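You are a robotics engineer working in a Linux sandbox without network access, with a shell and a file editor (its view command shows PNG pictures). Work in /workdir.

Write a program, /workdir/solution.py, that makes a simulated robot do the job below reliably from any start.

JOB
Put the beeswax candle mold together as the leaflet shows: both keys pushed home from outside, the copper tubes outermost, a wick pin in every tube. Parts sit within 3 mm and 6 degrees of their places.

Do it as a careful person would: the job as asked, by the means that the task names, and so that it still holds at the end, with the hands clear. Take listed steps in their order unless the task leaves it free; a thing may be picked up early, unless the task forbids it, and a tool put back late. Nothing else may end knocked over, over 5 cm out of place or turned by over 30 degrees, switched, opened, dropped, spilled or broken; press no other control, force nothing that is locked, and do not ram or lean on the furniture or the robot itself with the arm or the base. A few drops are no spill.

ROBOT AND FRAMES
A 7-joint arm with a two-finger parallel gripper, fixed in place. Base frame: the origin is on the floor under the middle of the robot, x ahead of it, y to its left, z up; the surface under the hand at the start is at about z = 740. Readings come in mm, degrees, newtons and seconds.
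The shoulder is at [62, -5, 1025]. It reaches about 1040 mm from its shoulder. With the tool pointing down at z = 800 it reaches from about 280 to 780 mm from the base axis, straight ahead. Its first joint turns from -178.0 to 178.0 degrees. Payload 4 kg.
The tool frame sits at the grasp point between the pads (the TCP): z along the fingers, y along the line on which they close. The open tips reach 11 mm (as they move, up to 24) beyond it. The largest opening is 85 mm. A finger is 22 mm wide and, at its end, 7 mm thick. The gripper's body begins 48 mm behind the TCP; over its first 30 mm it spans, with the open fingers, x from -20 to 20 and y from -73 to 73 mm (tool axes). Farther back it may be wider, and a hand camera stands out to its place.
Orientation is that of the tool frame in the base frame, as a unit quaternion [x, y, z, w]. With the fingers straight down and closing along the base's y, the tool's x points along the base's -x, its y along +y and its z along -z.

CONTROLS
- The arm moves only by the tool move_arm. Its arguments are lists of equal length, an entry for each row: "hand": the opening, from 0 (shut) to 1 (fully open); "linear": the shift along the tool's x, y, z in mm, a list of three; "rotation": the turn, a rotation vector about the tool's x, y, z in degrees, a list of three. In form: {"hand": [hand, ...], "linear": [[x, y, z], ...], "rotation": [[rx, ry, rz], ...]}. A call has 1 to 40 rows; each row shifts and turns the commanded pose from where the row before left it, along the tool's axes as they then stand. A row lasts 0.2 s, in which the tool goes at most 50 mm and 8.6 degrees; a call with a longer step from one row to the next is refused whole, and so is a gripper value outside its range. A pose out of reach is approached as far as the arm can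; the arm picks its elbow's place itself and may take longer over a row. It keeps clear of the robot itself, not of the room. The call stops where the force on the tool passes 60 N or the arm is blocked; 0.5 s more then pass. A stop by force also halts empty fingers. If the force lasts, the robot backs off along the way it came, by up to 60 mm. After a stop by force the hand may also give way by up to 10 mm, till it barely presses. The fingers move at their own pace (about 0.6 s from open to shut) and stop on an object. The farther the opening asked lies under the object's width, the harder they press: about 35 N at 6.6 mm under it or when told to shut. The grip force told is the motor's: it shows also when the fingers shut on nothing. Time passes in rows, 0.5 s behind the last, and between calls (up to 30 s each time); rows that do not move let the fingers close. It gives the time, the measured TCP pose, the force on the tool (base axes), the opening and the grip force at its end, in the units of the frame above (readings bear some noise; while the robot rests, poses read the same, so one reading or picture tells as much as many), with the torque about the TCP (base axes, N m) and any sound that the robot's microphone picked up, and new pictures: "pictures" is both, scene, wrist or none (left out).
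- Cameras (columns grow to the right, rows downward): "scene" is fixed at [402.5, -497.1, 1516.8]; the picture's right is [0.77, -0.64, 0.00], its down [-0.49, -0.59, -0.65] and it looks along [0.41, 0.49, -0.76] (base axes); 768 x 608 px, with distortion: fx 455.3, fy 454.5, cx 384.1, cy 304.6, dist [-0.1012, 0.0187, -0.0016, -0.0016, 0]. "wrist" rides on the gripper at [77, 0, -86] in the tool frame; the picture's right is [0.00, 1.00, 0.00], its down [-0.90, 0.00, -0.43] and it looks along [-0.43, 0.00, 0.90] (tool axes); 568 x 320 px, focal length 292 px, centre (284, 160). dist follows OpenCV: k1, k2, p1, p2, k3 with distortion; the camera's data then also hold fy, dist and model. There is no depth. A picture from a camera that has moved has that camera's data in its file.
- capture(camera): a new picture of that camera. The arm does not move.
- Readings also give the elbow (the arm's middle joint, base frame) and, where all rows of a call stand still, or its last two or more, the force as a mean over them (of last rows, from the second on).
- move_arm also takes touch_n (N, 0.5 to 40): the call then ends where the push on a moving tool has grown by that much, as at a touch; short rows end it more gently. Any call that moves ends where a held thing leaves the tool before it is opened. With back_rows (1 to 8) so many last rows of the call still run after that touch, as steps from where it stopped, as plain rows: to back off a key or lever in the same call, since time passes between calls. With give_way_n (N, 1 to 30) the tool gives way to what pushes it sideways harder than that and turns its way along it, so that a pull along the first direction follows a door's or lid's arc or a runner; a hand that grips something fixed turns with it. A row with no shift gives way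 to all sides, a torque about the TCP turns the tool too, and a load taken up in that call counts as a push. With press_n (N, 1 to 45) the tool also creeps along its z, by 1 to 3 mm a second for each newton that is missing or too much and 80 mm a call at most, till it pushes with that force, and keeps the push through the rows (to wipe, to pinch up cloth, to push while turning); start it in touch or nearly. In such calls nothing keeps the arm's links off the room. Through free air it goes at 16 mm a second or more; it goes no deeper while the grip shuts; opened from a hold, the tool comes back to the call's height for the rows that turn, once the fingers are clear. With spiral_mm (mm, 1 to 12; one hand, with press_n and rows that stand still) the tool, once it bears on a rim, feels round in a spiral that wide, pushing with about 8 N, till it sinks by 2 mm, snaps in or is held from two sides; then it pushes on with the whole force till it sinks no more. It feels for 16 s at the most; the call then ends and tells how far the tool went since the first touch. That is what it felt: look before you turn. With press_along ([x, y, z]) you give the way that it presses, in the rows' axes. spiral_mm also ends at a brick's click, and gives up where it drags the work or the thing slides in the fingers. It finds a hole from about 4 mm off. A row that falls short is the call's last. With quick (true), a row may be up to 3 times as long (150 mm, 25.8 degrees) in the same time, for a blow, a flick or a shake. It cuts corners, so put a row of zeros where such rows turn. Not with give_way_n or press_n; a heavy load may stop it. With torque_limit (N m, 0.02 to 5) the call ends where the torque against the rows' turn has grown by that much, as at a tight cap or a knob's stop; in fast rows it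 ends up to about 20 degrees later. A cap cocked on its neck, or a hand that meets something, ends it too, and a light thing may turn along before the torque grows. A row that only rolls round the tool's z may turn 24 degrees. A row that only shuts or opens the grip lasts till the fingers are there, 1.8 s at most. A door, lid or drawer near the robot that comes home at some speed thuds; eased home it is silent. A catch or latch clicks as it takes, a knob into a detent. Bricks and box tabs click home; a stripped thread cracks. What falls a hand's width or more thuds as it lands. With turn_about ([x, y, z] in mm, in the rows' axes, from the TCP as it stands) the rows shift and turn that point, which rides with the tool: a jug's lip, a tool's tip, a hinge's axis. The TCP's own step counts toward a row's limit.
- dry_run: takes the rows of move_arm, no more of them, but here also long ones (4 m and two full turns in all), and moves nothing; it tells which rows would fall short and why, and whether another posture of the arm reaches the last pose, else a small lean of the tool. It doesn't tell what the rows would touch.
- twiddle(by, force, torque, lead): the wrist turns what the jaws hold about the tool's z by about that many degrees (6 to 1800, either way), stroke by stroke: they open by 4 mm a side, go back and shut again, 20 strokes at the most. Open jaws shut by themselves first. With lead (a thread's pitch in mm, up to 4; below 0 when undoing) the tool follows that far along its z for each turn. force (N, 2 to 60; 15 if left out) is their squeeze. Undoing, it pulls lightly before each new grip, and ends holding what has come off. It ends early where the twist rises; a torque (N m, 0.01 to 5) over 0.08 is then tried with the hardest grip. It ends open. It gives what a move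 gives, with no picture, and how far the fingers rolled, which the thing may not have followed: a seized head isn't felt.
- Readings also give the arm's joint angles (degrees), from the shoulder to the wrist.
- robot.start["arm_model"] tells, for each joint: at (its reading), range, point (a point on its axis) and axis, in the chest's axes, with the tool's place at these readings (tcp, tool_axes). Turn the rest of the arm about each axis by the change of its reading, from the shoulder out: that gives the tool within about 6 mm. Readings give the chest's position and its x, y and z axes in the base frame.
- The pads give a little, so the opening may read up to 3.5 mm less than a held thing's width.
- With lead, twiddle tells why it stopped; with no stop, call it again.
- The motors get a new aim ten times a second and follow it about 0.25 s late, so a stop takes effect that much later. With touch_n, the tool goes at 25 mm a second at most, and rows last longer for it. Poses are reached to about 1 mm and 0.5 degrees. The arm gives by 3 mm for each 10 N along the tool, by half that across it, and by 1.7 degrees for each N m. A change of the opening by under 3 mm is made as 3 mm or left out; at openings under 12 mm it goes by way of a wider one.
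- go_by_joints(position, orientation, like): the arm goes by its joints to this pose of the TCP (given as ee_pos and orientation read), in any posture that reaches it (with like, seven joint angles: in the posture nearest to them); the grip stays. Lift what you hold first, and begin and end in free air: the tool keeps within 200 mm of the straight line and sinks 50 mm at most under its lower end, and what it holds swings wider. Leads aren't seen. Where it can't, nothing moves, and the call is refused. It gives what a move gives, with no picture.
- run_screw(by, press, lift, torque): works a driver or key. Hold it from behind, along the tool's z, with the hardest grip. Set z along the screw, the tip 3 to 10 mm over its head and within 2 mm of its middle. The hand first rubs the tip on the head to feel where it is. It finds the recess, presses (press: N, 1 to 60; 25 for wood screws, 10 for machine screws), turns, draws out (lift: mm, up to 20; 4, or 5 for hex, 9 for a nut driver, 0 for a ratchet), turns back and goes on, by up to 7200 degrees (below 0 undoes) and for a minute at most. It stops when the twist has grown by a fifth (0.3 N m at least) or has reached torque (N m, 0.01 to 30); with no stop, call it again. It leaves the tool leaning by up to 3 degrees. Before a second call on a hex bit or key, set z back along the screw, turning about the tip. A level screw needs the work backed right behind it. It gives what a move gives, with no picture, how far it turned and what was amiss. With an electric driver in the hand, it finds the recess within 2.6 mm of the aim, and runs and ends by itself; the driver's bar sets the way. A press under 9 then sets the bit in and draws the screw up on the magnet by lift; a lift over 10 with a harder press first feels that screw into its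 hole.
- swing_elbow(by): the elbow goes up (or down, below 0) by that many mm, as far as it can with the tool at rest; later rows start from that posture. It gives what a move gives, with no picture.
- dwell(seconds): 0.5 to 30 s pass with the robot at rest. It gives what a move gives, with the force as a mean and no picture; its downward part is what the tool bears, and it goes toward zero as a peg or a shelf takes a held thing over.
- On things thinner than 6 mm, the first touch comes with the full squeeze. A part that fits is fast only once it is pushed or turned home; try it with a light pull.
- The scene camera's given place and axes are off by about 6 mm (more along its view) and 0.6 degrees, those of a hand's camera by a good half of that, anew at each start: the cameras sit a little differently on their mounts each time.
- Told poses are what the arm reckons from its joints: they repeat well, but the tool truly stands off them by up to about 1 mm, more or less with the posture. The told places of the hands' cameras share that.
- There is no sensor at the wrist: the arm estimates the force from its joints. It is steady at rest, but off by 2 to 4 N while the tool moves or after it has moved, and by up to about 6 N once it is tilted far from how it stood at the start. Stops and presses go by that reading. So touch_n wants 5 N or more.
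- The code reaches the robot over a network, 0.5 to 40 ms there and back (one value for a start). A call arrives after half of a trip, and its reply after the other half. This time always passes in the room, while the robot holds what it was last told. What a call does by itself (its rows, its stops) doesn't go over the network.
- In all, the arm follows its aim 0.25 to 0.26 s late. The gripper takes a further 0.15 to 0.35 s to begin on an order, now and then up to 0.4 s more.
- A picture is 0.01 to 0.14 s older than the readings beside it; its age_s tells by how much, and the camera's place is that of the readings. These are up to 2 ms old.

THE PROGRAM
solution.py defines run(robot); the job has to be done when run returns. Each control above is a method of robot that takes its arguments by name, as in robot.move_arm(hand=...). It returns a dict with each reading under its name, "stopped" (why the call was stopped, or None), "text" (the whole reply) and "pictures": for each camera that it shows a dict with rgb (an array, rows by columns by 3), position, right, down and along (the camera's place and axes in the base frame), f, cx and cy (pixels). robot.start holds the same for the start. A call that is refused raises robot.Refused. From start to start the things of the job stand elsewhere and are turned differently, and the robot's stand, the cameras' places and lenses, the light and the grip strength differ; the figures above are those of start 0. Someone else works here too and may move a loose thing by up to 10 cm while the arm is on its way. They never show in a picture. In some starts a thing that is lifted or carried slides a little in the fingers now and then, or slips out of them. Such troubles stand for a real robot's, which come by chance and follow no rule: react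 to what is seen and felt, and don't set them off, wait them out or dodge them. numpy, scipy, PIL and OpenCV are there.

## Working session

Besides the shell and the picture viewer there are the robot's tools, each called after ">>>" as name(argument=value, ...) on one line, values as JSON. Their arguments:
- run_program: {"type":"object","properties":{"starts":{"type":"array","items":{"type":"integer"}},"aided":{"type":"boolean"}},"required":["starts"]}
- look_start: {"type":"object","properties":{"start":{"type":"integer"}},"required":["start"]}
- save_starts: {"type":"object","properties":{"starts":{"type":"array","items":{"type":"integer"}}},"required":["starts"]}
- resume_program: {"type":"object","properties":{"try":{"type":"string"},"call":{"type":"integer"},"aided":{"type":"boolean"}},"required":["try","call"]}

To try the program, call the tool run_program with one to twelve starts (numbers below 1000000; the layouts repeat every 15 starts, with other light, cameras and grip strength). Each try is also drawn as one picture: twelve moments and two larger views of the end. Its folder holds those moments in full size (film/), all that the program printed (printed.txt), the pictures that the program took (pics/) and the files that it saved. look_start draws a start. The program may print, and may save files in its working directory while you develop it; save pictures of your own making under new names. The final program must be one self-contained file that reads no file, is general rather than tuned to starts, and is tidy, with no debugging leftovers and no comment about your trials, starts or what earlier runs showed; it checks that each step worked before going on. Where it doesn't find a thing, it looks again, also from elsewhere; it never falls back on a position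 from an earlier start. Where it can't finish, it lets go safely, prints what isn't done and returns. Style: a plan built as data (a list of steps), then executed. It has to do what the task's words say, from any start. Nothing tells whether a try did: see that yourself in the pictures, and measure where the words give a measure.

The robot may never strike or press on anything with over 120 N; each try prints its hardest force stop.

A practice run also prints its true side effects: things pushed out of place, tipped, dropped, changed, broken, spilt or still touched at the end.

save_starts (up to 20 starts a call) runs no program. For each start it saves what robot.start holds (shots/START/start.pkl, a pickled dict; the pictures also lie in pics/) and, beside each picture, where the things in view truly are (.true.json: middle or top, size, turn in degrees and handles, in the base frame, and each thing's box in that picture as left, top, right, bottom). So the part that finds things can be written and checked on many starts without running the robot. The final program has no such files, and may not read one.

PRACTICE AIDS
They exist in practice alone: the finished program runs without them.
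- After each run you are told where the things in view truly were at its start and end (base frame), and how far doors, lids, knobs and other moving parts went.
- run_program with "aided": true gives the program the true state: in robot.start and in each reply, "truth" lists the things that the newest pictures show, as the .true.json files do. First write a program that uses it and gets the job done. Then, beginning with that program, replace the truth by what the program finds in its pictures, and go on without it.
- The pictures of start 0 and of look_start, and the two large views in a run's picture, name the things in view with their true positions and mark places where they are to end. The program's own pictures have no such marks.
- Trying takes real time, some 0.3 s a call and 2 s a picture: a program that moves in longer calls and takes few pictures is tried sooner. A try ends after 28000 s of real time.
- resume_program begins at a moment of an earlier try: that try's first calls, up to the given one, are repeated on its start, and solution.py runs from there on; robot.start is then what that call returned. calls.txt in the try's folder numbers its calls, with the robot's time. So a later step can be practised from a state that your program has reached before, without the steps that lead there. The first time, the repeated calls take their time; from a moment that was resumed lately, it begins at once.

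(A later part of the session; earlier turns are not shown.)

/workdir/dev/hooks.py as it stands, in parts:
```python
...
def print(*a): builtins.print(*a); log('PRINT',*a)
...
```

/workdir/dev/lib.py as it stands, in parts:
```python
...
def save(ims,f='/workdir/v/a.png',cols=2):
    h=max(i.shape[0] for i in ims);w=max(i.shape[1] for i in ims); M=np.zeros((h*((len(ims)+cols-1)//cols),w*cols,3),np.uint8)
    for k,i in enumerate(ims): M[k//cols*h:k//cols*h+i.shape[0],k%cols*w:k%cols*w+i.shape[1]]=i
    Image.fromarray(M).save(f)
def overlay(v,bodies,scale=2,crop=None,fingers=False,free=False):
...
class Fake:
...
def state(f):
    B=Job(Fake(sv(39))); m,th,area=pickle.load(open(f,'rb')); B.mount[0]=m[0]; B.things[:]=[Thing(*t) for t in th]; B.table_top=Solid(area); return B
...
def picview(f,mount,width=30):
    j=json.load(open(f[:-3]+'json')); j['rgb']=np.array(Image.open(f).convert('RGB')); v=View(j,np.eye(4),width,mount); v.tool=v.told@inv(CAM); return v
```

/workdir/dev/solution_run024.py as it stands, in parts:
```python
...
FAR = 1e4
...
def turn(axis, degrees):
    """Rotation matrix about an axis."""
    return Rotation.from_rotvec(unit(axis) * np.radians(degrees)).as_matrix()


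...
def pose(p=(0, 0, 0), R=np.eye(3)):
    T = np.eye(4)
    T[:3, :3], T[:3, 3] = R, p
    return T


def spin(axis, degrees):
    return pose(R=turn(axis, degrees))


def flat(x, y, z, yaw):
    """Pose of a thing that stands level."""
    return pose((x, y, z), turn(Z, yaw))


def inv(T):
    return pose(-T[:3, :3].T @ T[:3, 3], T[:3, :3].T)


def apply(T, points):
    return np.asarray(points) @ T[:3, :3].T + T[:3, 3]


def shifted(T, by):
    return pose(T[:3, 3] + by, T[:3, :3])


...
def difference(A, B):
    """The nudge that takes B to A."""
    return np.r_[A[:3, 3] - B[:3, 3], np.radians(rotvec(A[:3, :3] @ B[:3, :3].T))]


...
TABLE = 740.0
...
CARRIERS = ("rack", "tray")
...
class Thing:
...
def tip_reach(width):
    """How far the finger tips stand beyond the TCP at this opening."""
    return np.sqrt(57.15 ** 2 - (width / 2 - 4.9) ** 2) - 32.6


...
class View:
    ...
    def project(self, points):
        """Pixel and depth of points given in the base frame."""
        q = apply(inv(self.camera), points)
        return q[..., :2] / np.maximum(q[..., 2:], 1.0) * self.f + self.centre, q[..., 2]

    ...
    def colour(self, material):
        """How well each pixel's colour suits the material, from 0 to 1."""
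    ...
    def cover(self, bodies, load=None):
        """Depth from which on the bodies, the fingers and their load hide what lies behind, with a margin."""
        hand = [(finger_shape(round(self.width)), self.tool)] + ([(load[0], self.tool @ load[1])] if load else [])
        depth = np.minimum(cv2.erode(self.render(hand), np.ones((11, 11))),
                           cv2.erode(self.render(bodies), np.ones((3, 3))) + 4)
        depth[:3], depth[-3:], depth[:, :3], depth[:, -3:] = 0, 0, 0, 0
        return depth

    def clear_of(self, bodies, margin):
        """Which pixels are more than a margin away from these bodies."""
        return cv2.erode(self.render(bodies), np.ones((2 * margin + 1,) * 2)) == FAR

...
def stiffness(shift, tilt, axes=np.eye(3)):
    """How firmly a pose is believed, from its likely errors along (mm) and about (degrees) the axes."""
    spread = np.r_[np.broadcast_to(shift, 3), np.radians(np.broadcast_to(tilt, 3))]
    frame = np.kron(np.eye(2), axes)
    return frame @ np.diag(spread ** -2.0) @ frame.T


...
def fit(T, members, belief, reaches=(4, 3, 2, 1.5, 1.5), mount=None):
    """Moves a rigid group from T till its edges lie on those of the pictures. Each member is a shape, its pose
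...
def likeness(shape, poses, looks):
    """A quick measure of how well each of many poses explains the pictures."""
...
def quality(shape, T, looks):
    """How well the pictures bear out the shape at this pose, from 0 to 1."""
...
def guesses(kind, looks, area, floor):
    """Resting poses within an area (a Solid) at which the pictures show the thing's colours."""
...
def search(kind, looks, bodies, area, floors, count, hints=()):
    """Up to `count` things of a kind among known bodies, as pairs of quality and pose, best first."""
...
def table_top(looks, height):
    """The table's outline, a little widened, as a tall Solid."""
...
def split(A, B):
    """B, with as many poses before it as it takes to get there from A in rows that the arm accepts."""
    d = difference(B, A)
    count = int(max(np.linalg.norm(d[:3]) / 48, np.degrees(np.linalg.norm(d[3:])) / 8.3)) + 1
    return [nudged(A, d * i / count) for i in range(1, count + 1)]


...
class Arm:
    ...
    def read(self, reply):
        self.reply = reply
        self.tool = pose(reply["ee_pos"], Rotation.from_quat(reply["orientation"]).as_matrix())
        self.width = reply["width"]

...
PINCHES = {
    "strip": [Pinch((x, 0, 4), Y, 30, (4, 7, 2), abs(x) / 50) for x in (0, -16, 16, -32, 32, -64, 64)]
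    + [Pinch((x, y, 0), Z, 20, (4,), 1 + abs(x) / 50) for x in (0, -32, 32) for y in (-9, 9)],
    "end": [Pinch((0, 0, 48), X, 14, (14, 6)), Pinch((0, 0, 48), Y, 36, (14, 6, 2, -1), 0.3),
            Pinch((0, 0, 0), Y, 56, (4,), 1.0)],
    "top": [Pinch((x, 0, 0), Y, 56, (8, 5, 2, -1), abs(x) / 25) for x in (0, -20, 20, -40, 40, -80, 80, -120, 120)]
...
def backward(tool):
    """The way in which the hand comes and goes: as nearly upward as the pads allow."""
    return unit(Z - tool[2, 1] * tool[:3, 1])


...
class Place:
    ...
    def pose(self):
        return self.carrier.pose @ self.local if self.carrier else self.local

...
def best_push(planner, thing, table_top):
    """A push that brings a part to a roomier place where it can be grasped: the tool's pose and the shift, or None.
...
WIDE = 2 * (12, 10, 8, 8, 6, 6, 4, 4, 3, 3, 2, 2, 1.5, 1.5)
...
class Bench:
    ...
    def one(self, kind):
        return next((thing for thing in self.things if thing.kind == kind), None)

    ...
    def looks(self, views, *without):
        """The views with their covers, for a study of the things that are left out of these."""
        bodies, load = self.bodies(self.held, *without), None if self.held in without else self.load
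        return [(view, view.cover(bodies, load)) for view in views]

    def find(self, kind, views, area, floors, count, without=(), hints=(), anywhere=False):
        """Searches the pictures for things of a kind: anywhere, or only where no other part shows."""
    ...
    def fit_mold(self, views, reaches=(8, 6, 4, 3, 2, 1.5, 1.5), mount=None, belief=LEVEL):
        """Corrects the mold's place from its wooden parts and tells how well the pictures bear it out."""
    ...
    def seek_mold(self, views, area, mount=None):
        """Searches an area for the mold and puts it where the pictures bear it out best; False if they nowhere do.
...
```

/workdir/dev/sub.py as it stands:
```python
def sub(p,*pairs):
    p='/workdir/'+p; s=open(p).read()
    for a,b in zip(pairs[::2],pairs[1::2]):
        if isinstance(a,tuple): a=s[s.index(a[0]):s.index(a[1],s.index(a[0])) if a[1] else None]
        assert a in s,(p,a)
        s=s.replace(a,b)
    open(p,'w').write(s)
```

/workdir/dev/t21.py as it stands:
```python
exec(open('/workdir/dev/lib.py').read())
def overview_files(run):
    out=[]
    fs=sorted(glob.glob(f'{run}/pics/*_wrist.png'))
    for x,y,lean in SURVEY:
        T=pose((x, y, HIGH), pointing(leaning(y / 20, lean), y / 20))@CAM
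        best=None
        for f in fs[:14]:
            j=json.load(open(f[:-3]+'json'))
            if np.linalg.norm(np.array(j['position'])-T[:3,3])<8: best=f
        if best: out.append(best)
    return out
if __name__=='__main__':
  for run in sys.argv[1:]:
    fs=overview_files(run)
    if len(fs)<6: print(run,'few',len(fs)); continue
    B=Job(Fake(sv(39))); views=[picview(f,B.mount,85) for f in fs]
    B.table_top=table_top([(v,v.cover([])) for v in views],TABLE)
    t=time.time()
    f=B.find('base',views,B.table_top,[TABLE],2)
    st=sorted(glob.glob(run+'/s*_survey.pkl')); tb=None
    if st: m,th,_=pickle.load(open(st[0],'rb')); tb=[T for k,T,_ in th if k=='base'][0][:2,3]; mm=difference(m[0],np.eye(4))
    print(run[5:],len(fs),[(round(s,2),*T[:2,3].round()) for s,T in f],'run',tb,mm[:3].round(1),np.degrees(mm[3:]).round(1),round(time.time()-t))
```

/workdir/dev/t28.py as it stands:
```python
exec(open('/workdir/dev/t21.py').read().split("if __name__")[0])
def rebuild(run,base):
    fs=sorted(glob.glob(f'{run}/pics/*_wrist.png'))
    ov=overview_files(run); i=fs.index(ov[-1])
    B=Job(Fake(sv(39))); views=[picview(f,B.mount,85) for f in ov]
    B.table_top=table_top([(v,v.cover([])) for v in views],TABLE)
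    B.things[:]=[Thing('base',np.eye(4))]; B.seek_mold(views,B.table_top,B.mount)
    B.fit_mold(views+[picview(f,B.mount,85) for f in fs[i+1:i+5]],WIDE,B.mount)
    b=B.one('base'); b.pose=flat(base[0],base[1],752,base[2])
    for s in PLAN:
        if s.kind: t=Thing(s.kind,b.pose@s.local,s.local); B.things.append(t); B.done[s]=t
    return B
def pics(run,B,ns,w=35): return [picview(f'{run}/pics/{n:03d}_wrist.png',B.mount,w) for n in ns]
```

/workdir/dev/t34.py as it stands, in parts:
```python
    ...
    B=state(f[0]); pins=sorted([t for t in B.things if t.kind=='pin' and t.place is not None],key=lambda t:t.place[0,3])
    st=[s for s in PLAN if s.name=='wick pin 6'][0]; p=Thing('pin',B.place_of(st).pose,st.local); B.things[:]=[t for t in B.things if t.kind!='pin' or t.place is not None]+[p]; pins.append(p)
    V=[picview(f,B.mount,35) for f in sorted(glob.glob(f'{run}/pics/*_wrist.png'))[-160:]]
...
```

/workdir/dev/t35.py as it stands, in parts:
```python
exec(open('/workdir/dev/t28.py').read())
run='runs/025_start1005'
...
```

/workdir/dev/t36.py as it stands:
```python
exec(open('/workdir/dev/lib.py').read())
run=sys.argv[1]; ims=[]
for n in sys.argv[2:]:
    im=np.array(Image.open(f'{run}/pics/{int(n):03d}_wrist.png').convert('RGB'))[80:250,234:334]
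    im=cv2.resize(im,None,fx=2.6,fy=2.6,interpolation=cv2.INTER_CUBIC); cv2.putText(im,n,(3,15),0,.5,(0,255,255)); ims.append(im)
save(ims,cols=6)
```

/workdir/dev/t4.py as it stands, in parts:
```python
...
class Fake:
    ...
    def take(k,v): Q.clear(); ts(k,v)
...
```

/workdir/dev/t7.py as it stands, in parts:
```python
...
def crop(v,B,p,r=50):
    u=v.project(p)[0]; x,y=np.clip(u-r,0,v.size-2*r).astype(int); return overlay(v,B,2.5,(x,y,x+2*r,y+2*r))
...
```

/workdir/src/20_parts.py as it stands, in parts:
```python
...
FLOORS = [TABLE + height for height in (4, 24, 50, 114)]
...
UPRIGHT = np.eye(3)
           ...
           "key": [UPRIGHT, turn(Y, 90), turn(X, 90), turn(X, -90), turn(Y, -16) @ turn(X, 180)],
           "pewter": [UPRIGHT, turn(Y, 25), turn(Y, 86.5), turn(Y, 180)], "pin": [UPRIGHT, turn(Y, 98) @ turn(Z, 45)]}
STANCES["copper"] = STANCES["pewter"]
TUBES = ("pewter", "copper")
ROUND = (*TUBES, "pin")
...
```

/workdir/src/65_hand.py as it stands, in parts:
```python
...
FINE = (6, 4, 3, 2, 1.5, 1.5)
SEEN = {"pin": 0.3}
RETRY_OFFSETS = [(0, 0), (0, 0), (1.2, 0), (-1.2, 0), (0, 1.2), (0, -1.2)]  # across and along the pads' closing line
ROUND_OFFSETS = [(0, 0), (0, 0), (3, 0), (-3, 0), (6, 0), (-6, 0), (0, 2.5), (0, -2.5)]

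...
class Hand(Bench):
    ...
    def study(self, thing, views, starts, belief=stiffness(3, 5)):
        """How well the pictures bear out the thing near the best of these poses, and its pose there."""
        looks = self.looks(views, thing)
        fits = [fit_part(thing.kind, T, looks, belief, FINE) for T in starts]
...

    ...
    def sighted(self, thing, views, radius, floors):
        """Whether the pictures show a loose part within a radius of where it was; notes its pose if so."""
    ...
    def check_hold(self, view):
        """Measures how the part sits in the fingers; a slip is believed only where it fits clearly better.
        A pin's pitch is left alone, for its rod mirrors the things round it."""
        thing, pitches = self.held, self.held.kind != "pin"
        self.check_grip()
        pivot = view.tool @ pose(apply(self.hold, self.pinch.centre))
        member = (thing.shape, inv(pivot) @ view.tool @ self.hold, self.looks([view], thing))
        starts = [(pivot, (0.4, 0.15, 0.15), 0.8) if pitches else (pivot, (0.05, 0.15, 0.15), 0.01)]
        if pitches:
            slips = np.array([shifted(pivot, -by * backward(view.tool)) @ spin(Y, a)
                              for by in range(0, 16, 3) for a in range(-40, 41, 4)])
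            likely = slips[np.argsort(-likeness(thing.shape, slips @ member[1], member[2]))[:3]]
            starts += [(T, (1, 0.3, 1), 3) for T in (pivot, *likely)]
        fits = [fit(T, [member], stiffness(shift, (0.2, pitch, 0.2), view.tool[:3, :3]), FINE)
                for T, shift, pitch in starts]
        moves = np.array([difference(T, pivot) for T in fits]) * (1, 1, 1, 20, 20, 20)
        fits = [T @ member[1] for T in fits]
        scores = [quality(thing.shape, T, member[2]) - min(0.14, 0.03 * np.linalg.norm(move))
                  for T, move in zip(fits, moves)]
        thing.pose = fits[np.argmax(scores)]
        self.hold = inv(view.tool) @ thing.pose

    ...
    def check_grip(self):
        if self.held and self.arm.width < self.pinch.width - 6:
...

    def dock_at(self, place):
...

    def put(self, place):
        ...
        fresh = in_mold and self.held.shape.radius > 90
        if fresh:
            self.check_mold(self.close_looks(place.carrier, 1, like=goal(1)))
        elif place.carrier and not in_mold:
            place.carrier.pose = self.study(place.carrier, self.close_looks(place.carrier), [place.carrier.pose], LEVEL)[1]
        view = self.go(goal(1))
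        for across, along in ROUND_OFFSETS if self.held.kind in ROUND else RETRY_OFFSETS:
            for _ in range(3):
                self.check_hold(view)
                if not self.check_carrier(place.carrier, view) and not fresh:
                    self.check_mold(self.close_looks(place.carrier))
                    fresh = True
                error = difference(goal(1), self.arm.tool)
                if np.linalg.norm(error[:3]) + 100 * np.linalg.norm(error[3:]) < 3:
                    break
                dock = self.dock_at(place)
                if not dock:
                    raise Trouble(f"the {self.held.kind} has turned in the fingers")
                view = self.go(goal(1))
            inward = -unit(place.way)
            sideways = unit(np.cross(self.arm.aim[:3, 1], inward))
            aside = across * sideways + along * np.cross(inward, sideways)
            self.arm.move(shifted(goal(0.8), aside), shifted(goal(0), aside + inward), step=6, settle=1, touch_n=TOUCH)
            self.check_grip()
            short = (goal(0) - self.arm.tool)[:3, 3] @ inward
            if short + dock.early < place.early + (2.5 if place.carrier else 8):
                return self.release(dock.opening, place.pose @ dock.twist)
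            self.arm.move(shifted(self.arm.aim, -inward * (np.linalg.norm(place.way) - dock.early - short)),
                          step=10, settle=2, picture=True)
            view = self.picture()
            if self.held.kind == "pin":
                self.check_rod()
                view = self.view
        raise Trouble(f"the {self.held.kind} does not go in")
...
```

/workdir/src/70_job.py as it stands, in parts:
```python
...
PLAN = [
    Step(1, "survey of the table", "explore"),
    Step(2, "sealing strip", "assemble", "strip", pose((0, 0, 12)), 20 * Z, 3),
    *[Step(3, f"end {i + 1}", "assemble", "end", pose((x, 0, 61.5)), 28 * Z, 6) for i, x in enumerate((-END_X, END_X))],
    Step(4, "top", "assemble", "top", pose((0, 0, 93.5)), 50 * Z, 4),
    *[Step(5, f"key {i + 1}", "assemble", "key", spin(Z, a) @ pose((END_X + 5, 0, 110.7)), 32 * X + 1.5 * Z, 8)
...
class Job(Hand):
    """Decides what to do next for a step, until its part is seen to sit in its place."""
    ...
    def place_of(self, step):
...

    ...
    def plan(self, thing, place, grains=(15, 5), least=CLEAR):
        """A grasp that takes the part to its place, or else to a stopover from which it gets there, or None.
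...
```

```bash
cd /workdir; python - <<'E'
exec(open('dev/sub.py').read())
sub('src/65_hand.py',
('''        thing, pitches = self.held, self.held.kind != "pin"
''','''        fits = [fit(T, [member], stiffness(shift, (0.2, pitch, 0.2), view.tool[:3, :3]), FINE)
'''),
'''        thing, pitches = self.held, self.held.kind != "pin"
        self.check_grip()
        pivot = view.tool @ pose(apply(self.hold, self.pinch.centre))
        member = (thing.shape, inv(pivot) @ view.tool @ self.hold, self.looks([view], thing))
        slips = np.array([shifted(pivot, -by * backward(view.tool)) @ spin(Y, a)
                          for by in range(0, 16, 3) for a in (range(-40, 41, 4) if pitches else [0])])
        likely = slips[np.argsort(-likeness(thing.shape, slips @ member[1], member[2]))[:3]]
        small, large = ((0.4, 0.8), (1, 3)) if pitches else ((0.05, 0.01), (0.05, 0.01))
        starts = [(pivot, (small[0], 0.15, 0.15), small[1])] + [(T, (large[0], 0.3, 1), large[1]) for T in (pivot, *likely)]
        fits = [fit(T, [member], stiffness(shift, (0.2, pitch, 0.2), view.tool[:3, :3]), FINE)
''')
E
grep -n "def check_hold" -A24 src/65_hand.py; cat dev/sub.py; nproc
```

```text
118:    def check_hold(self, view):
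119-        """Measures how the part sits in the fingers; a slip is believed only where it fits clearly better.
120-        A pin's pitch is left alone, for its rod mirrors the things round it."""
121-        thing, pitches = self.held, self.held.kind != "pin"
122-        self.check_grip()
123-        pivot = view.tool @ pose(apply(self.hold, self.pinch.centre))
124-        member = (thing.shape, inv(pivot) @ view.tool @ self.hold, self.looks([view], thing))
125-        slips = np.array([shifted(pivot, -by * backward(view.tool)) @ spin(Y, a)
126-                          for by in range(0, 16, 3) for a in (range(-40, 41, 4) if pitches else [0])])
127-        likely = slips[np.argsort(-likeness(thing.shape, slips @ member[1], member[2]))[:3]]
128-        small, large = ((0.4, 0.8), (1, 3)) if pitches else ((0.05, 0.01), (0.05, 0.01))
129-        starts = [(pivot, (small[0], 0.15, 0.15), small[1])] + [(T, (large[0], 0.3, 1), large[1]) for T in (pivot, *likely)]
130-        fits = [fit(T, [member], stiffness(shift, (0.2, pitch, 0.2), view.tool[:3, :3]), FINE)
131-        fits = [fit(T, [member], stiffness(shift, (0.2, pitch, 0.2), view.tool[:3, :3]), FINE)
132-                for T, shift, pitch in starts]
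133-        moves = np.array([difference(T, pivot) for T in fits]) * (1, 1, 1, 20, 20, 20)
134-        fits = [T @ member[1] for T in fits]
135-        scores = [quality(thing.shape, T, member[2]) - min(0.14, 0.03 * np.linalg.norm(move))
136-                  for T, move in zip(fits, moves)]
137-        thing.pose = fits[np.argmax(scores)]
138-        self.hold = inv(view.tool) @ thing.pose
139-
140-    def check_rod(self):
141-        """Measures the held pin's pitch from where its rod is seen to end against the bare table."""
142-        spot = self.planner.free_spots(self.held, self.table_top)[0]
def sub(p,*pairs):
    p='/workdir/'+p; s=open(p).read()
    for a,b in zip(pairs[::2],pairs[1::2]):
        if isinstance(a,tuple): a=s[s.index(a[0]):s.index(a[1],s.index(a[0])) if a[1] else None]
        assert a in s,(p,a)
        s=s.replace(a,b)
    open(p,'w').write(s)
2
```

```bash
cd /workdir; python - <<'E'
exec(open('dev/sub.py').read())
sub('src/65_hand.py',
('''        small, large = ''','''        moves = np.array('''),
'''        starts = [(pivot, (0.4, 0.15, 0.15), 0.8)] + [(T, (1, 0.3, 1), 3) for T in (pivot, *likely)]
        fixed = (not pitches) * stiffness((0.05, FAR, FAR), (FAR, 0.01, FAR), view.tool[:3, :3])
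        fits = [fit(T, [member], fixed + stiffness(shift, (0.2, pitch, 0.2), view.tool[:3, :3]), FINE)
                for T, shift, pitch in starts]
''')
E
cat > dev/t37.py <<'E'
# pins held over the mold: what check_hold makes of them
exec(open('/workdir/dev/t28.py').read())
for run in sys.argv[1:]:
    fs=sorted(glob.glob(f'{run}/pics/*_wrist.png'))
    ov=overview_files(run); i=fs.index(ov[-1])
    B=Job(Fake(sv(39))); views=[picview(f,B.mount,85) for f in ov]
    B.table_top=table_top([(v,v.cover([])) for v in views],TABLE)
    B.things[:]=[Thing('base',np.eye(4))]; B.seek_mold(views,B.table_top,B.mount)
    B.fit_mold(views+[picview(f,B.mount,85) for f in fs[i+1:i+5]],WIDE,B.mount)
    b=B.one('base')
    for s in PLAN:
        if s.kind and s.kind!='pin': B.things.append(Thing(s.kind,b.pose@s.local,s.local))
    B.fit_mold([picview(f,B.mount,35) for f in fs[-5:]],WIDE) if '1005' not in run else None
    places=[b.pose@s.local for s in PLAN if s.kind=='pin']
    V=[picview(f,B.mount,13.5) for f in fs[-150:]]; print(run)
    for k,(f,v) in enumerate(zip(fs[-150:],V)):
        tip=v.tool[:3,3]+(tip_reach(14.8)-12)*v.tool[:3,2]
        for j,P in enumerate(places):
            d=tip-apply(P,(0,0,48+97))
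            if np.linalg.norm(d[:2])<5 and abs(d[2])<12 and v.colour('red')[190:215,279:289].mean()>.5:
                pin=Thing('pin',P); B.held=pin; B.pinch=PINCHES['pin'][0]; B.arm.width=13.5
                hold=inv(v.tool)@pose(tip-48*Z,P[:3,:3]); out=[]
                for g in (V[k-1],v):
                    if g.colour('red')[185:215,279:289].mean()<.3: out.append('-'); continue
                    B.hold=hold.copy(); B.check_hold(g); e=difference(B.hold,hold); out.append(f'{e[:3].round(1)} {np.degrees(e[3:]).round(1)}')
                print(' ',f[-13:-10],j,d.round(1),'|',*out,flush=True); B.held=None
E
time python dev/t37.py runs/025_start1005 runs/025_start1009
```

```text
runs/025_start1005
  333 1 [ 0.9 -1.2 -0.9] | [ 0.  -0.9  0.8] [ 0.4  0.  -0. ] [ 0.  -0.6  0. ] [ 0.4 -0.  -0. ]
  346 2 [-0.2 -0.7  0. ] | [ 0.  -0.6  0. ] [ 0.4 -0.  -0. ] [ 0.  -0.7  1.3] [ 0.2 -0.  -0. ]
  360 2 [-1.3  0.1 -0.3] | [-0.  -0.1 -0. ] [ 0. -0.  0.] [-0.  -0.1 -0. ] [0.1 0.  0. ]
  374 3 [-0.6 -1.2 -0.6] | [ 0.  -0.7  1.4] [ 0.2 -0.  -0. ] [ 0.  -0.6  1.3] [ 0.2 -0.  -0. ]
  410 4 [ 1.  -0.7 11.3] | [ 1.4 -0.5  6.2] [ 0.1  0.  -0. ] [ 0.  -0.1  0.4] [ 0.1  0.  -0. ]
  428 4 [ 0.4 -0.5 -0.2] | [ 0.8 -0.5  0.7] [ 0.1  0.  -0. ] [ 0.  -0.3  0.9] [ 0.  0. -0.]
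runs/025_start1009
  316 0 [ 0.8 -0.  -1.4] | [ 0.  -0.3  1.8] [ 0.1 -0.  -0. ] [ 0.  -0.1  1.7] [ 0.1 -0.   0. ]
  330 1 [-0.5 -0.  -0.4] | [-0.  -0.6 -0. ] [ 0.4 -0.  -0. ] [-0.  -0.6 -0.3] [ 0.3  0.  -0. ]
  344 2 [-1.4  0.  -0.1] | [ 0.  -0.4  0.8] [ 0.2  0.  -0. ] [ 0.  -0.4  0.7] [ 0.2 -0.  -0. ]
  357 3 [-1.2 -0.3  0.4] | [-0.  -0.7 -0.7] [0.4 0.  0. ] [-0.  -0.6 -0.8] [ 0.3 -0.  -0. ]
  372 4 [ 0.1  0.6 -0.1] | [ 0.  -0.5  0.1] [ 0.3 -0.  -0. ] [ 0.  -0.4  0.5] [ 0.2 -0.  -0. ]
  386 5 [ 0.5 -0.6  0.5] | [-0.  -0.4  0. ] [ 0.3 -0.  -0. ] [-0.  -0.4 -0.1] [ 0.2 -0.  -0. ]
  406 0 [ 0.9 -1.1  3.8] | - [ 0.  -0.4  0.9] [ 0.2 -0.   0. ]
  407 0 [ 0.3  0.3 -0.6] | [ 0.  -0.3  1. ] [0.1 0.  0. ] [ 0.  -0.3  1. ] [ 0.1  0.  -0. ]
real	0m24.345s
user	0m25.530s
sys	0m0.356s
```

```bash
cd /workdir; sed -i 's/\[190:215,279:289\].mean()>.5/[170:220,279:289].mean()>.3/; s/\[185:215,279:289\].mean()<.3/[170:220,279:289].mean()<.3/' dev/t37.py; python dev/t37.py runs/025_start1005 runs/025_start1006 runs/025_start1008 runs/025_start1011 runs/024_start*
```

```text
runs/025_start1005
  333 1 [ 0.9 -1.2 -0.9] | [ 0.  -0.9  0.8] [ 0.4  0.  -0. ] [ 0.  -0.6  0. ] [ 0.4 -0.  -0. ]
  346 2 [-0.2 -0.7  0. ] | [ 0.  -0.6  0. ] [ 0.4 -0.  -0. ] [ 0.  -0.7  1.3] [ 0.2 -0.  -0. ]
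  360 2 [-1.3  0.1 -0.3] | [-0.  -0.1 -0. ] [ 0. -0.  0.] [-0.  -0.1 -0. ] [0.1 0.  0. ]
  374 3 [-0.6 -1.2 -0.6] | [ 0.  -0.7  1.4] [ 0.2 -0.  -0. ] [ 0.  -0.6  1.3] [ 0.2 -0.  -0. ]
  387 4 [ 1.2 -0.6  0.6] | [ 0.  -0.1 12.6] [0.1 0.  0. ] [ 0.  -0.2 12.6] [ 0.1 -0.  -0. ]
  388 4 [ 1.3 -0.7 -0.6] | [ 0.  -0.2 12.5] [ 0.1 -0.  -0. ] [ 0.  -0.1 12.3] [ 0. -0. -0.]
  391 4 [ 0.  -0.6 -1.1] | [ 0.  -0.  12.5] [ 0.  0. -0.] [ 0.1  0.3 12.5] [-0.1 -0.  -0. ]
  393 4 [ 0.1 -0.4 -0.6] | [0.  0.3 9. ] [-0.1 -0.   0. ] [0.3 0.1 9.1] [-0.  0.  0.]
  395 4 [ 0.3 -0.2 -1.6] | [0.3 0.  9. ] [ 0. -0.  0.] [ 0.4 -0.   9.3] [0.1 0.  0. ]
  397 4 [-0.8  0.1 -0.8] | [ 0.5  0.3 11.9] [-0. -0.  0.] [ 1.4 -0.4 15.5] [ 0. -0. -0.]
  399 4 [ 1.7 -2.2 -1.1] | [ 1.4 -0.4 15.5] [ 0. -0. -0.] [ 0.9 -0.2  9.7] [-0.  0. -0.]
  401 4 [ 0.2  0.1 -0.8] | [ 0.9 -0.2  9.1] [-0.1  0.  -0. ] [ 0.4 -0.2  3.4] [ 0.1  0.  -0. ]
  403 4 [-1.6  1.  -1.3] | [ 0.4 -0.2  3.4] [0. 0. 0.] [ 1.3 -0.3  9.3] [ 0.  0. -0.]
  405 4 [ 0.3 -0.5 -1.5] | [ 1.3 -0.4  8.8] [-0. -0. -0.] [ 0.  -0.2  0.8] [ 0.1  0.  -0. ]
  410 4 [ 1.  -0.7 11.3] | [ 1.4 -0.5  6.2] [ 0.1  0.  -0. ] [ 0.  -0.1  0.4] [ 0.1  0.  -0. ]
  428 4 [ 0.4 -0.5 -0.2] | [ 0.8 -0.5  0.7] [ 0.1  0.  -0. ] [ 0.  -0.3  0.9] [ 0.  0. -0.]
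runs/025_start1006
  305 0 [ 0.4 -0.5 -0.1] | [-0.  -0.6 -0. ] [ 0.4 -0.   0. ] [ 0.  -0.5 -0. ] [ 0.4 -0.  -0. ]
  320 1 [-0.2 -1.3 -1.3] | [ 0.  -0.3  1. ] [ 0.2 -0.   0. ] [ 0.  -0.2  2.1] [0.1 0.  0. ]
  333 2 [ 0.  -0.4  0.1] | - [ 0.  -0.3  0.9] [ 0.2 -0.  -0. ]
  347 3 [-0.8 -0.8 -1.2] | - [ 0.  -0.2  0.7] [0.1 0.  0. ]
  361 3 [-0.1  1.9  3.8] | [-0.  -0.1 -0.6] [ 0. -0.  0.] [0.  0.2 0.7] [-0.1  0.   0. ]
  362 3 [-0.7 -0.4  1. ] | [0.  0.2 0.7] [-0.1  0.   0. ] [0.  0.1 0.8] [-0.1  0.   0. ]
  375 4 [-1.1  0.1  1. ] | [ 0.  -0.5  0. ] [ 0.4 -0.   0. ] [ 0.  -0.3  1.3] [ 0.1 -0.  -0. ]
  389 5 [ 0.3 -0.9  0.2] | - [ 0.  -0.2  0.8] [ 0.1 -0.  -0. ]
runs/025_start1008
  316 0 [ 0.2  0.6 -0.3] | - [-0.   0.   2.8] [ 0.1 -0.   0. ]
  330 1 [-0.3  1.1 -0.9] | - [-0.   0.1  2.1] [0.1 0.  0. ]
  344 2 [-2.3  0.4 -0. ] | - [0.  0.  0.8] [0.1 0.  0. ]
  357 3 [-0.5  0.9 -0.5] | - [-0.   0.2  0. ] [ 0.1 -0.   0. ]
  371 4 [-0.5  0.2 -0.2] | - [0.  0.2 0.5] [0.1 0.  0. ]
  385 5 [-0.1 -0.4 -1.1] | - [0.  0.1 0. ] [-0.  0.  0.]
runs/025_start1011
  334 1 [-1.1  0.4  0.3] | - [ 0.  -0.4  3.3] [ 0.3 -0.   0. ]
  349 2 [-1.5  0.4  0.1] | - [ 0.  -0.1  0.8] [ 0.2 -0.   0. ]
  363 3 [ 0.  -0.8  0.3] | - [ 0.  -0.2  2.5] [0.2 0.  0. ]
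  376 4 [-0.5 -0.1  0.8] | - [ 0.  -0.2  2. ] [0.2 0.  0. ]
  391 5 [ 1.4  0.5 -0.5] | - [ 0. -0.  1.] [ 0.1 -0.   0. ]
runs/024_start1001
  452 0 [-0.7 -0.2 -1. ] | [-0.  -0.7  3. ] [ 0.3 -0.  -0. ] [ 0.  -0.5  3. ] [ 0.2 -0.  -0. ]
  453 0 [ 0.3 -2.4 -0.6] | [ 0.  -0.5  3. ] [ 0.2 -0.  -0. ] [ 0.  -0.4  1. ] [ 0.2  0.  -0. ]
  494 3 [-0.  -2.7  0.1] | [-0.  -0.5  1.5] [ 0.2 -0.  -0. ] [-0.  -0.5 12. ] [ 0.1 -0.  -0. ]
runs/024_start1003
  339 1 [-1.4 -0.2  1.2] | - [-0.  -0.4 -0. ] [ 0.3 -0.   0. ]
  353 2 [ 0.4 -0.3  1.7] | - [-0.  -0.5 -0. ] [ 0.4 -0.  -0. ]
  366 3 [-1.   0.1  0.4] | - [ 0.  -0.3  1.1] [ 0.2 -0.  -0. ]
  381 4 [-0.8  0.1  1.3] | - [ 0.  -0.5  0. ] [ 0.4  0.  -0. ]
  395 5 [-0.8  0.  -1.4] | - [ 0.  -0.1  1.1] [ 0.2 -0.  -0. ]
runs/024_start1007
  396 1 [ 0.7 -1.2  0.1] | [ 0.  -0.9  0.7] [ 0.3  0.  -0. ] [0.  0.1 0. ] [-0.1  0.  -0. ]
  409 2 [ 2.2 -0.9  0.6] | [ 0.  -0.8  1. ] [ 0.2  0.  -0. ] [ 0. -0.  0.] [-0.  0. -0.]
  423 3 [ 0.8 -2.1 -0.5] | [ 0.  -0.4  0.4] [ 0.1  0.  -0. ] [0. 0. 0.] [-0.1  0.  -0. ]
  436 4 [ 2.4 -1.8  0.7] | [-0.   0.1 -0. ] [-0.1 -0.  -0. ] [-0.   0.2 -0. ] [-0.1 -0.  -0. ]
  450 5 [ 0.9 -1.9  0.9] | [ 0.  -1.1  0.7] [ 0.4  0.  -0. ] [ 0.  -0.9  0.7] [ 0.3 -0.  -0. ]
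  477 4 [-0.1 -1.5  4. ] | [-0.   0.  -0.5] [-0.  0.  0.] [-0.  -0.3 -0. ] [ 0.2 -0.  -0. ]
  478 4 [0.2 1.  0.2] | [-0.  -0.3 -0.9] [-0.1 -0.  -0. ] [-0.  -0.1 -0. ] [-0. -0. -0.]
runs/024_start1010
  364 0 [-0.4  0.6  0.5] | [ 0.  -0.5  1.9] [ 0.  0. -0.] [-0.  -0.4  1.9] [ 0. -0. -0.]
  380 1 [-0.1 -0.6 -0.7] | [-0.  -0.9  0.1] [ 0.4 -0.  -0. ] [-0.  -0.6 -0. ] [ 0.5 -0.  -0. ]
  394 2 [-0.4 -0.6  0.3] | [-0.  -0.7  2.5] [ 0.2  0.  -0. ] [-0.  -0.7 14.7] [ 0.2 -0.  -0. ]
  407 3 [-0.2 -1.1  0.1] | [ 0.  -0.8  3.3] [ 0.3 -0.  -0. ] [-0.  -0.4 -0. ] [ 0.3 -0.  -0. ]
  421 4 [-0.5 -0.7  0.9] | [ 0.  -0.8  2.2] [ 0.2 -0.  -0. ] [-0.  -0.3 -0. ] [ 0.3 -0.   0. ]
  435 5 [-1.3 -1.4  0.4] | [ 0.  -0.6  2.8] [ 0.2 -0.  -0. ] [-0.  -0.2 -0. ] [ 0.1 -0.  -0. ]
runs/024_start1012
  362 1 [-0.6 -0.5  4.7] | [0.  0.  0.2] [-0. -0.  0.] [-0. -0.  2.] [ 0. -0.  0.]
  363 1 [-0.2  0.3 -0.4] | [-0. -0.  2.] [ 0. -0.  0.] [ 0.  -0.   1.5] [ 0. -0. -0.]
  376 2 [-1.8 -0.4  2. ] | [-0.  -0.4 -0. ] [ 0.3 -0.  -0. ] [-0.  -0.3 -0. ] [ 0.2 -0.  -0. ]
  390 3 [-0.7  1.2 -0.8] | [ 0.  -0.4  1. ] [ 0.3 -0.   0. ] [ 0.  -0.3  0.8] [0.1 0.  0. ]
  404 4 [-1.   0.2 -0.4] | [-0.  -0.2 -0.1] [ 0.1 -0.   0. ] [ 0.  -0.   1.5] [0. 0. 0.]
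  417 5 [ 0.  -0.2  0.3] | [-0.  -0.4 -0. ] [ 0.3 -0.  -0. ] [-0.  -0.2 -0. ] [ 0.1 -0.  -0. ]
  430 5 [ 0.4 -0.3  4.5] | [-0.  0. -0.] [-0. -0. -0.] [0.  0.2 0.8] [-0.1 -0.  -0. ]
  431 5 [-1.5  0.1  0.1] | [0.  0.1 1. ] [-0. -0.  0.] [0.  0.  1.1] [-0. -0.  0.]
  443 5 [ 0.1 -0.9  4.2] | [-0. -0. -0.] [ 0. -0. -0.] [-0.  -0.1  1.6] [ 0.1 -0.  -0. ]
  444 5 [-1.7 -0.2  0.3] | [-0.  -0.1  0. ] [ 0.1 -0.  -0. ] [0.  0.  0.7] [ 0. -0. -0.]
  457 5 [0.6 0.3 5.9] | [-0. -0. -0.] [ 0. -0. -0.] [0.  0.2 0. ] [-0.2 -0.  -0. ]
  458 5 [0.3 0.7 0. ] | [-0. -0. -0.] [ 0. -0. -0.] [-0.   0.   0.1] [ 0. -0.  0.]
  485 2 [ 0.7 -0.6  6.5] | [-0.  0. -0.] [ 0. -0.  0.] [-0.  -0.2 -0. ] [ 0.2 -0.   0. ]
  486 2 [-0.4 -0.7  0.6] | [-0.  -0.2 -0. ] [ 0.2 -0.   0. ] [-0.  -0.2 -0.1] [ 0.1 -0.   0. ]
  498 2 [ 0.3 -0.8  6.1] | - [0.  0.2 0. ] [-0.1 -0.   0. ]
  499 2 [-0.8  1.   0.1] | [-0. -0. -0.] [ 0. -0.  0.] [-0.  -0.  -0.4] [ 0. -0.  0.]
  512 5 [-0.9  0.7  4.1] | [ 0. -0.  0.] [-0. -0.  0.] [0.  0.4 0.7] [-0.2 -0.   0. ]
  513 5 [-1.5  1.   0.2] | [ 0.  -0.   0.7] [ 0. -0.  0.] [ 0.  -0.1  0.7] [0. 0. 0.]
  533 3 [ 0.5 -1.1  4.7] | - [-0.  -0.1 -0. ] [ 0.1 -0.   0. ]
  534 3 [0.1 0.2 0.3] | [-0.  -0.1  0. ] [ 0.1 -0.   0. ] [ 0.  -0.1  0.9] [ 0.1 -0.   0. ]
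  547 3 [-0.  -0.3  4.4] | [-0.  0. -0.] [-0. -0.  0.] [0.  0.4 0. ] [-0.3 -0.   0. ]
  548 3 [-1.2 -0.4  0.2] | [0.  0.2 0. ] [-0.1 -0.   0. ] [0.  0.2 0. ] [-0.1 -0.  -0. ]
  573 4 [0.3 0.3 4.3] | [-0. -0. -0.] [-0.  0. -0.] [ 0.  -0.2  1. ] [ 0.1  0.  -0. ]
  574 4 [-0.   0.1 -0.3] | [ 0.  -0.1  1.6] [ 0.1 -0.  -0. ] [ 0.  -0.   0.8] [0. 0. 0.]
```

```bash
cd /workdir; python dev/t36.py runs/024_start1010 393 394 397 406 407 >/dev/null 2>&1; ls runs/024_start1010/pics | grep -E '^39.*png' | tr '\n' ' '; ls runs/024_start1001/pics | grep -E '^49.*png' | tr '\n' ' '; python dev/t36.py runs/024_start1010 393 394 407; cp v/a.png v/c.png;  python dev/t36.py runs/024_start1001 493 494 453; python -c "
from PIL import Image
a=Image.open('/workdir/v/a.png');c=Image.open('/workdir/v/c.png');a.paste(c.crop((0,0,780,442)),(780,0));a.save('/workdir/v/a.png')"
```

```text
390_wrist.png 393_wrist.png 394_wrist.png 397_wrist.png 398_wrist.png 399_wrist.png 490_wrist.png 493_wrist.png 494_wrist.png 497_wrist.png 498_wrist.png 499_wrist.png 
```

View /workdir/v/a.png

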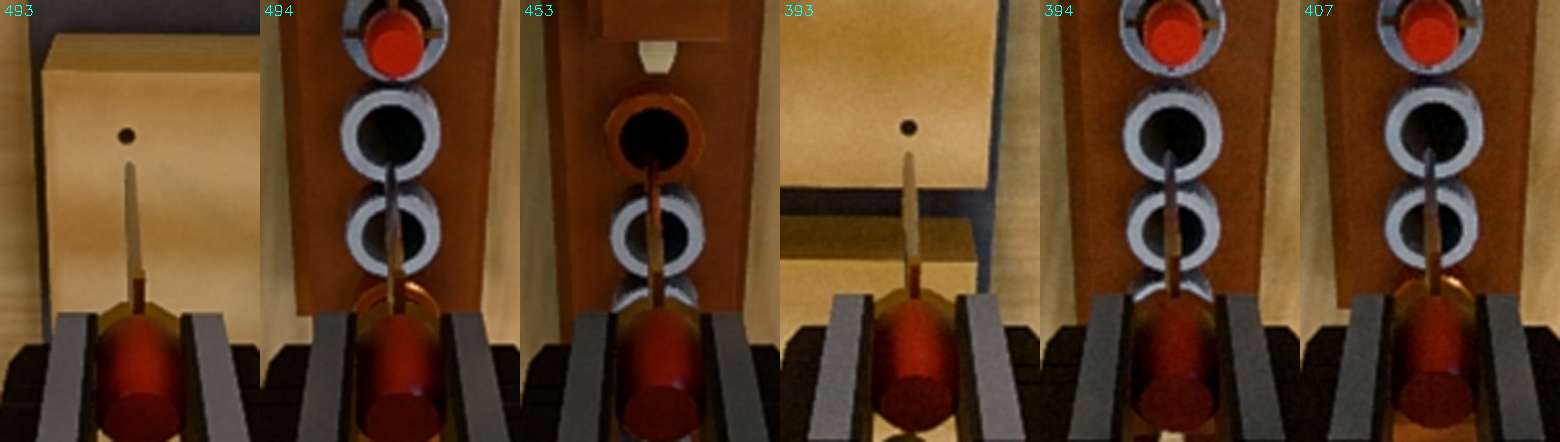

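```bash
cd /workdir; python - <<'E'
s=open('dev/t37.py').read()
s=s.replace("for run in sys.argv","_q=quality; QS=[]\ndef quality(*a): QS.append(_q(*a)); return QS[-1]\nfor run in sys.argv")
s=s.replace("out.append(f'{e[:3].round(1)} {np.degrees(e[3:]).round(1)}')","out.append(f'{e[2]:.1f} {np.array(QS[-5:])}')")
s=s.replace("print(' ',f[-13:-10]","any(abs(float(o.split()[0]))>2.4 for o in out if o!='-') and print(' ',f[-13:-10]")
open('dev/t38.py','w').write(s)
E
python dev/t38.py runs/025_start1005 runs/024_start1001 runs/024_start1010 runs/025_start1011
```

```text
runs/025_start1005
  387 4 [ 1.2 -0.6  0.6] | 12.6 [0.07 0.12 0.35 0.36 0.25] 12.6 [0.15 0.12 0.33 0.37 0.33]
  388 4 [ 1.3 -0.7 -0.6] | 12.5 [0.15 0.12 0.32 0.36 0.34] 12.3 [0.14 0.15 0.31 0.39 0.37]
  391 4 [ 0.  -0.6 -1.1] | 12.5 [0.14 0.13 0.33 0.38 0.37] 12.5 [0.17 0.15 0.35 0.47 0.43]
  393 4 [ 0.1 -0.4 -0.6] | 9.0 [0.07 0.07 0.35 0.32 0.24] 9.1 [0.13 0.15 0.4  0.34 0.38]
  395 4 [ 0.3 -0.2 -1.6] | 9.0 [0.15 0.16 0.33 0.41 0.37] 9.3 [0.14 0.13 0.43 0.45 0.45]
  397 4 [-0.8  0.1 -0.8] | 11.9 [0.06 0.08 0.26 0.3  0.2 ] 15.5 [0.19 0.22 0.35 0.32 0.39]
  399 4 [ 1.7 -2.2 -1.1] | 15.5 [0.19 0.22 0.35 0.32 0.38] 9.7 [0.26 0.29 0.54 0.51 0.41]
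  401 4 [ 0.2  0.1 -0.8] | 9.1 [0.14 0.15 0.47 0.4  0.32] 3.4 [0.26 0.27 0.43 0.43 0.43]
  403 4 [-1.6  1.  -1.3] | 3.4 [0.26 0.26 0.43 0.43 0.43] 9.3 [0.25 0.26 0.52 0.46 0.46]
  405 4 [ 0.3 -0.5 -1.5] | 8.8 [0.14 0.15 0.46 0.37 0.37] 0.8 [0.23 0.32 0.43 0.43 0.38]
  410 4 [ 1.  -0.7 11.3] | 6.2 [0.15 0.16 0.42 0.29 0.4 ] 0.4 [0.34 0.37 0.29 0.37 0.3 ]
runs/024_start1001
  452 0 [-0.7 -0.2 -1. ] | 3.0 [0.4  0.42 0.57 0.42 0.53] 3.0 [0.2  0.2  0.26 0.29 0.24]
  453 0 [ 0.3 -2.4 -0.6] | 3.0 [0.2  0.2  0.26 0.31 0.24] 1.0 [0.16 0.23 0.28 0.24 0.27]
  494 3 [-0.  -2.7  0.1] | 1.5 [0.38 0.49 0.51 0.49 0.31] 12.0 [0.17 0.22 0.32 0.21 0.29]
runs/024_start1010
  394 2 [-0.4 -0.6  0.3] | 2.5 [0.28 0.29 0.45 0.3  0.19] 14.7 [0.15 0.16 0.31 0.18 0.18]
  407 3 [-0.2 -1.1  0.1] | 3.3 [0.39 0.49 0.63 0.61 0.33] -0.0 [0.23 0.2  0.24 0.34 0.2 ]
  435 5 [-1.3 -1.4  0.4] | 2.8 [0.36 0.38 0.55 0.54 0.38] -0.0 [0.22 0.18 0.3  0.28 0.25]
runs/025_start1011
  334 1 [-1.1  0.4  0.3] | - 3.3 [0.46 0.44 0.58 0.44 0.55]
  363 3 [ 0.  -0.8  0.3] | - 2.5 [0.46 0.45 0.54 0.45 0.41]
```

```bash
cd /workdir; python - <<'E'
exec(open('dev/sub.py').read())
sub('src/65_hand.py',
'''                self.check_hold(view)
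                if not self.check_carrier''',
'''                self.check_grip()
                if self.held.kind != "pin":  # too thin to be made out against the mold
                    self.check_hold(view)
                if not self.check_carrier''',
'''(2.5 if place.carrier else 8):''','''(SHORTFALL.get(self.held.kind, 2.5) if place.carrier else 8):''',
'''SEEN = {"pin": 0.3}
''','''SEEN = {"pin": 0.3}
SHORTFALL = {"pin": 15}  # a pin that stops this much early is deep in its tube all the same
''')
sub('src/20_parts.py',
'''           "pewter": [UPRIGHT, turn(Y, 25), turn(Y, 86.5), turn(Y, 180)], "pin": [UPRIGHT, turn(Y, 98) @ turn(Z, 45)]}
''','''           "pewter": [UPRIGHT, turn(Y, 25), turn(Y, 86.5), turn(Y, 180)],
           "pin": [UPRIGHT, turn(Y, 98) @ turn(Z, 45), turn(Y, 180)]}
''')
E
cat > dev/t39.py <<'E'
exec(open('/workdir/dev/t28.py').read())
run='runs/025_start1005'
B=rebuild(run,(589,135,-40))
for s in [s for s in PLAN if s.name in('wick pin 5','wick pin 6')]: B.things.remove(B.done.pop(s))
B.things.append(Thing('rack',flat(612,-192,740,3)))
V=pics(run,B,[413,414,415],30); print('mold',B.fit_mold(V,WIDE))
pin=Thing('pin',pose((628,102,760))); B.things.append(pin)
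t=time.time(); print(B.sighted(pin,V,170,FLOORS),pin.pose[:3,3],pin.pose[:3,2],B.study(pin,V,[pin.pose])[0],time.time()-t)
save([overlay(v,[pin.body],2) for v in V])
B.things.remove(pin)
fs=sorted(glob.glob(f'{run}/pics/*_wrist.png'))
for last in (-1,):
    V=[picview(f,B.mount,35) for f in fs[-21:]]
    s=[s for s in PLAN if s.name=='wick pin 5'][0]; B.things.append(Thing('pin',B.place_of(s).pose,s.local))
    print([(round(q,2),T[:3,3],T[:3,2]) for q,T in B.find('pin',V,B.table_top,[TABLE+4],1)])
pin.pose=pose((489,86,795.5),turn(Z,-8)@turn(Y,180)); B.things.append(pin)
pickle.dump((B.mount,[(t.kind,t.pose,t.place) for t in B.things],B.table_top.corners),open('dev/s1005.pkl','wb'))
s=[s for s in PLAN if s.name=='wick pin 6'][0]
t=time.time(); g=B.plan(pin,B.place_of(s)); print(time.time()-t)
if g:
    a=pin.pose@g.take.twist@inv(g.hold); print(g.cost,g.pinch,a[:3,3],a[:3,2],g.place.pose, g.take)
    B.held=pin; B.hold=g.hold; B.pinch=g.pinch; d=B.dock_at(g.place); b=g.place.pose@d.twist@inv(g.hold); print(b[:3,3],b[:3,2])
print(best_push(B.planner,pin,B.table_top) if not g else '')
E
python dev/t39.py
```

```text
mold 0.7548026865016577
True [489.9   86.08 795.66] [-0.03  0.01 -1.  ] 0.4064613727861921 4.315824270248413
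[]
7.157835960388184
10.538426463456284 Pinch(centre=(0, 0, 2), axis=array([-0.71,  0.71,  0.  ]), width=3.1, depths=(6,), cost=5.933333333333334) [496.85  75.58 806.55] [-0.43  0.56 -0.71] [[ -0.43  -0.57  -0.7  520.  ]
 [ -0.57  -0.43   0.7    0.  ]
 [ -0.7    0.7   -0.14 754.54]
 [  0.     0.     0.     1.  ]] Dock(cost=np.float64(2.346745293457638), twist=array([[-1., -0.,  0.,  0.],
       [ 0., -1.,  0.,  0.],
       [ 0.,  0.,  1.,  0.],
       [ 0.,  0.,  0.,  1.]]), opening=23.1, early=0)
[526.45  -6.45 768.99] [-0.43  0.43 -0.8 ]
```

```bash
cd /workdir; cat > dev/t40.py <<'E'
exec(open('/workdir/dev/t28.py').read())
run='runs/025_start1005'
B=state('dev/s1005.pkl'); pin=B.things.pop()
fs=sorted(glob.glob(f'{run}/pics/*_wrist.png'))
for f in fs[-24:]: print(f[-13:-10],end=' ')
V=[picview(f,B.mount,35) for f in fs[-21:]]
print(B.study(pin,V,[pin.pose]))
L=B.looks(V); print([round(quality(pin.shape,pin.pose,[l]),2) for l in L])
G=guesses('pin',L,B.table_top,TABLE+4); print(len(G),[(T[:3,3],T[:3,2]) for T in G if np.linalg.norm(T[:2,3]-pin.pose[:2,3])<30])
others=[t for t in B.things]; parts=[t.body for t in others if t.kind not in CARRIERS]
L2=[(v,c*v.clear_of(parts,2)) for v,c in L]
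G=guesses('pin',L2,B.table_top,TABLE+4); print(len(G),[(T[:3,3],T[:3,2]) for T in G if np.linalg.norm(T[:2,3]-pin.pose[:2,3])<30])
print([(round(q,2),T[:3,3],T[:3,2]) for q,T in search('pin',L2,[t.body for t in others],B.table_top,[TABLE+4],1)])
ims=[]
for v in V:
    u=v.project(pin.pose[None,:3,3])[0][0]
    if 30<u[0]<538 and 30<u[1]<290:
        ims.append(np.vstack([cv2.resize(cv2.getRectSubPix(i,(90,90),(float(u[0]),float(u[1]))),None,fx=3,fy=3,interpolation=cv2.INTER_CUBIC) for i in (v.rgb,np.uint8(np.dstack([v.colour('red')*255]*3)))]))
save(ims,cols=5)
E
python dev/t40.py
```

```text
505 506 508 509 512 513 514 515 516 517 518 519 520 521 522 523 526 527 529 530 531 532 533 535 (0.3652251591379378, array([[ -0.99,   0.12,  -0.01, 489.28],
       [  0.12,   0.99,  -0.01,  86.65],
       [  0.  ,  -0.01,  -1.  , 793.43],
       [  0.  ,   0.  ,   0.  ,   1.  ]]))
[0.0, 0.06, 0.25, 0.27, 0.44, 0.0, 0.0, 0.0, 0.0, 0.35, 0.07, 0.39, 0.05, 0.0, 0.0, 0.0, 0.0, 0.0, 0.0, 0.0, 0.0]
592 []
649 []
[]
```

View /workdir/v/a.png

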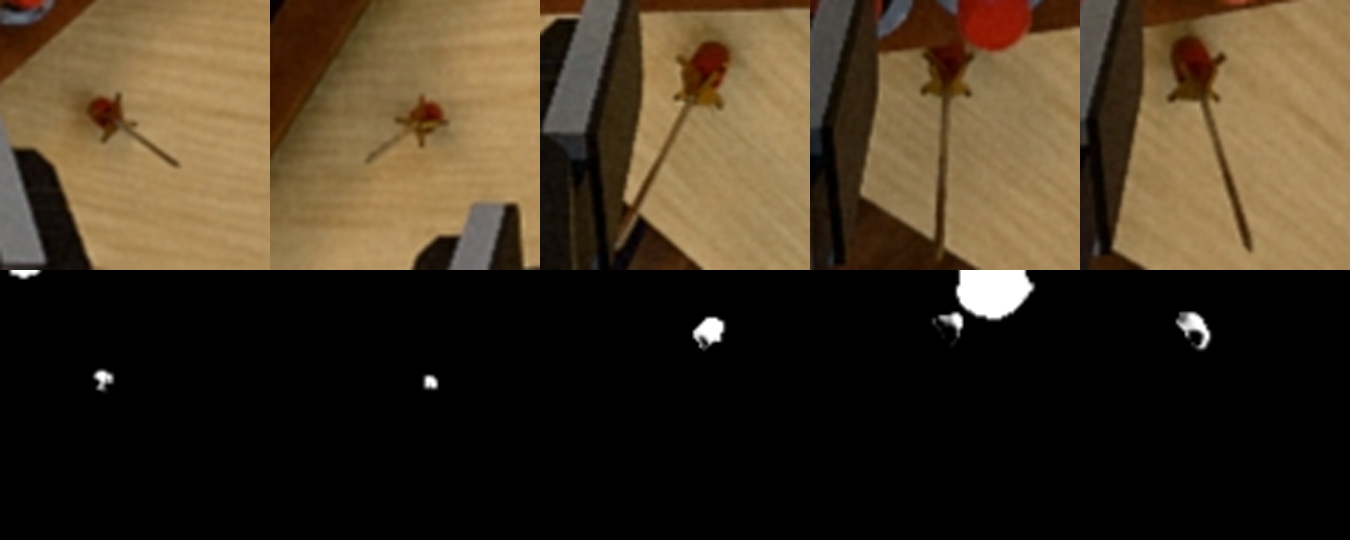

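```bash
cd /workdir; grep -n "scores > 0.2" src/35_find.py; sed -i 's/(scores > 0.2) \&/(scores > 0.1) \&/' src/35_find.py; python dev/t40.py | tail -3; cat dev/t21.py | head -40
```

```text
158:        peaks = np.argwhere((scores > 0.2) & (scores >= maximum_filter(scores, 3, mode="wrap")))
1200 []
1200 []
[]
exec(open('/workdir/dev/lib.py').read())
def overview_files(run):
    out=[]
    fs=sorted(glob.glob(f'{run}/pics/*_wrist.png'))
    for x,y,lean in SURVEY:
        T=pose((x, y, HIGH), pointing(leaning(y / 20, lean), y / 20))@CAM
        best=None
        for f in fs[:14]:
            j=json.load(open(f[:-3]+'json'))
            if np.linalg.norm(np.array(j['position'])-T[:3,3])<8: best=f
        if best: out.append(best)
    return out
if __name__=='__main__':
  for run in sys.argv[1:]:
    fs=overview_files(run)
    if len(fs)<6: print(run,'few',len(fs)); continue
    B=Job(Fake(sv(39))); views=[picview(f,B.mount,85) for f in fs]
    B.table_top=table_top([(v,v.cover([])) for v in views],TABLE)
    t=time.time()
    f=B.find('base',views,B.table_top,[TABLE],2)
    st=sorted(glob.glob(run+'/s*_survey.pkl')); tb=None
    if st: m,th,_=pickle.load(open(st[0],'rb')); tb=[T for k,T,_ in th if k=='base'][0][:2,3]; mm=difference(m[0],np.eye(4))
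    print(run[5:],len(fs),[(round(s,2),*T[:2,3].round()) for s,T in f],'run',tb,mm[:3].round(1),np.degrees(mm[3:]).round(1),round(time.time()-t))
```

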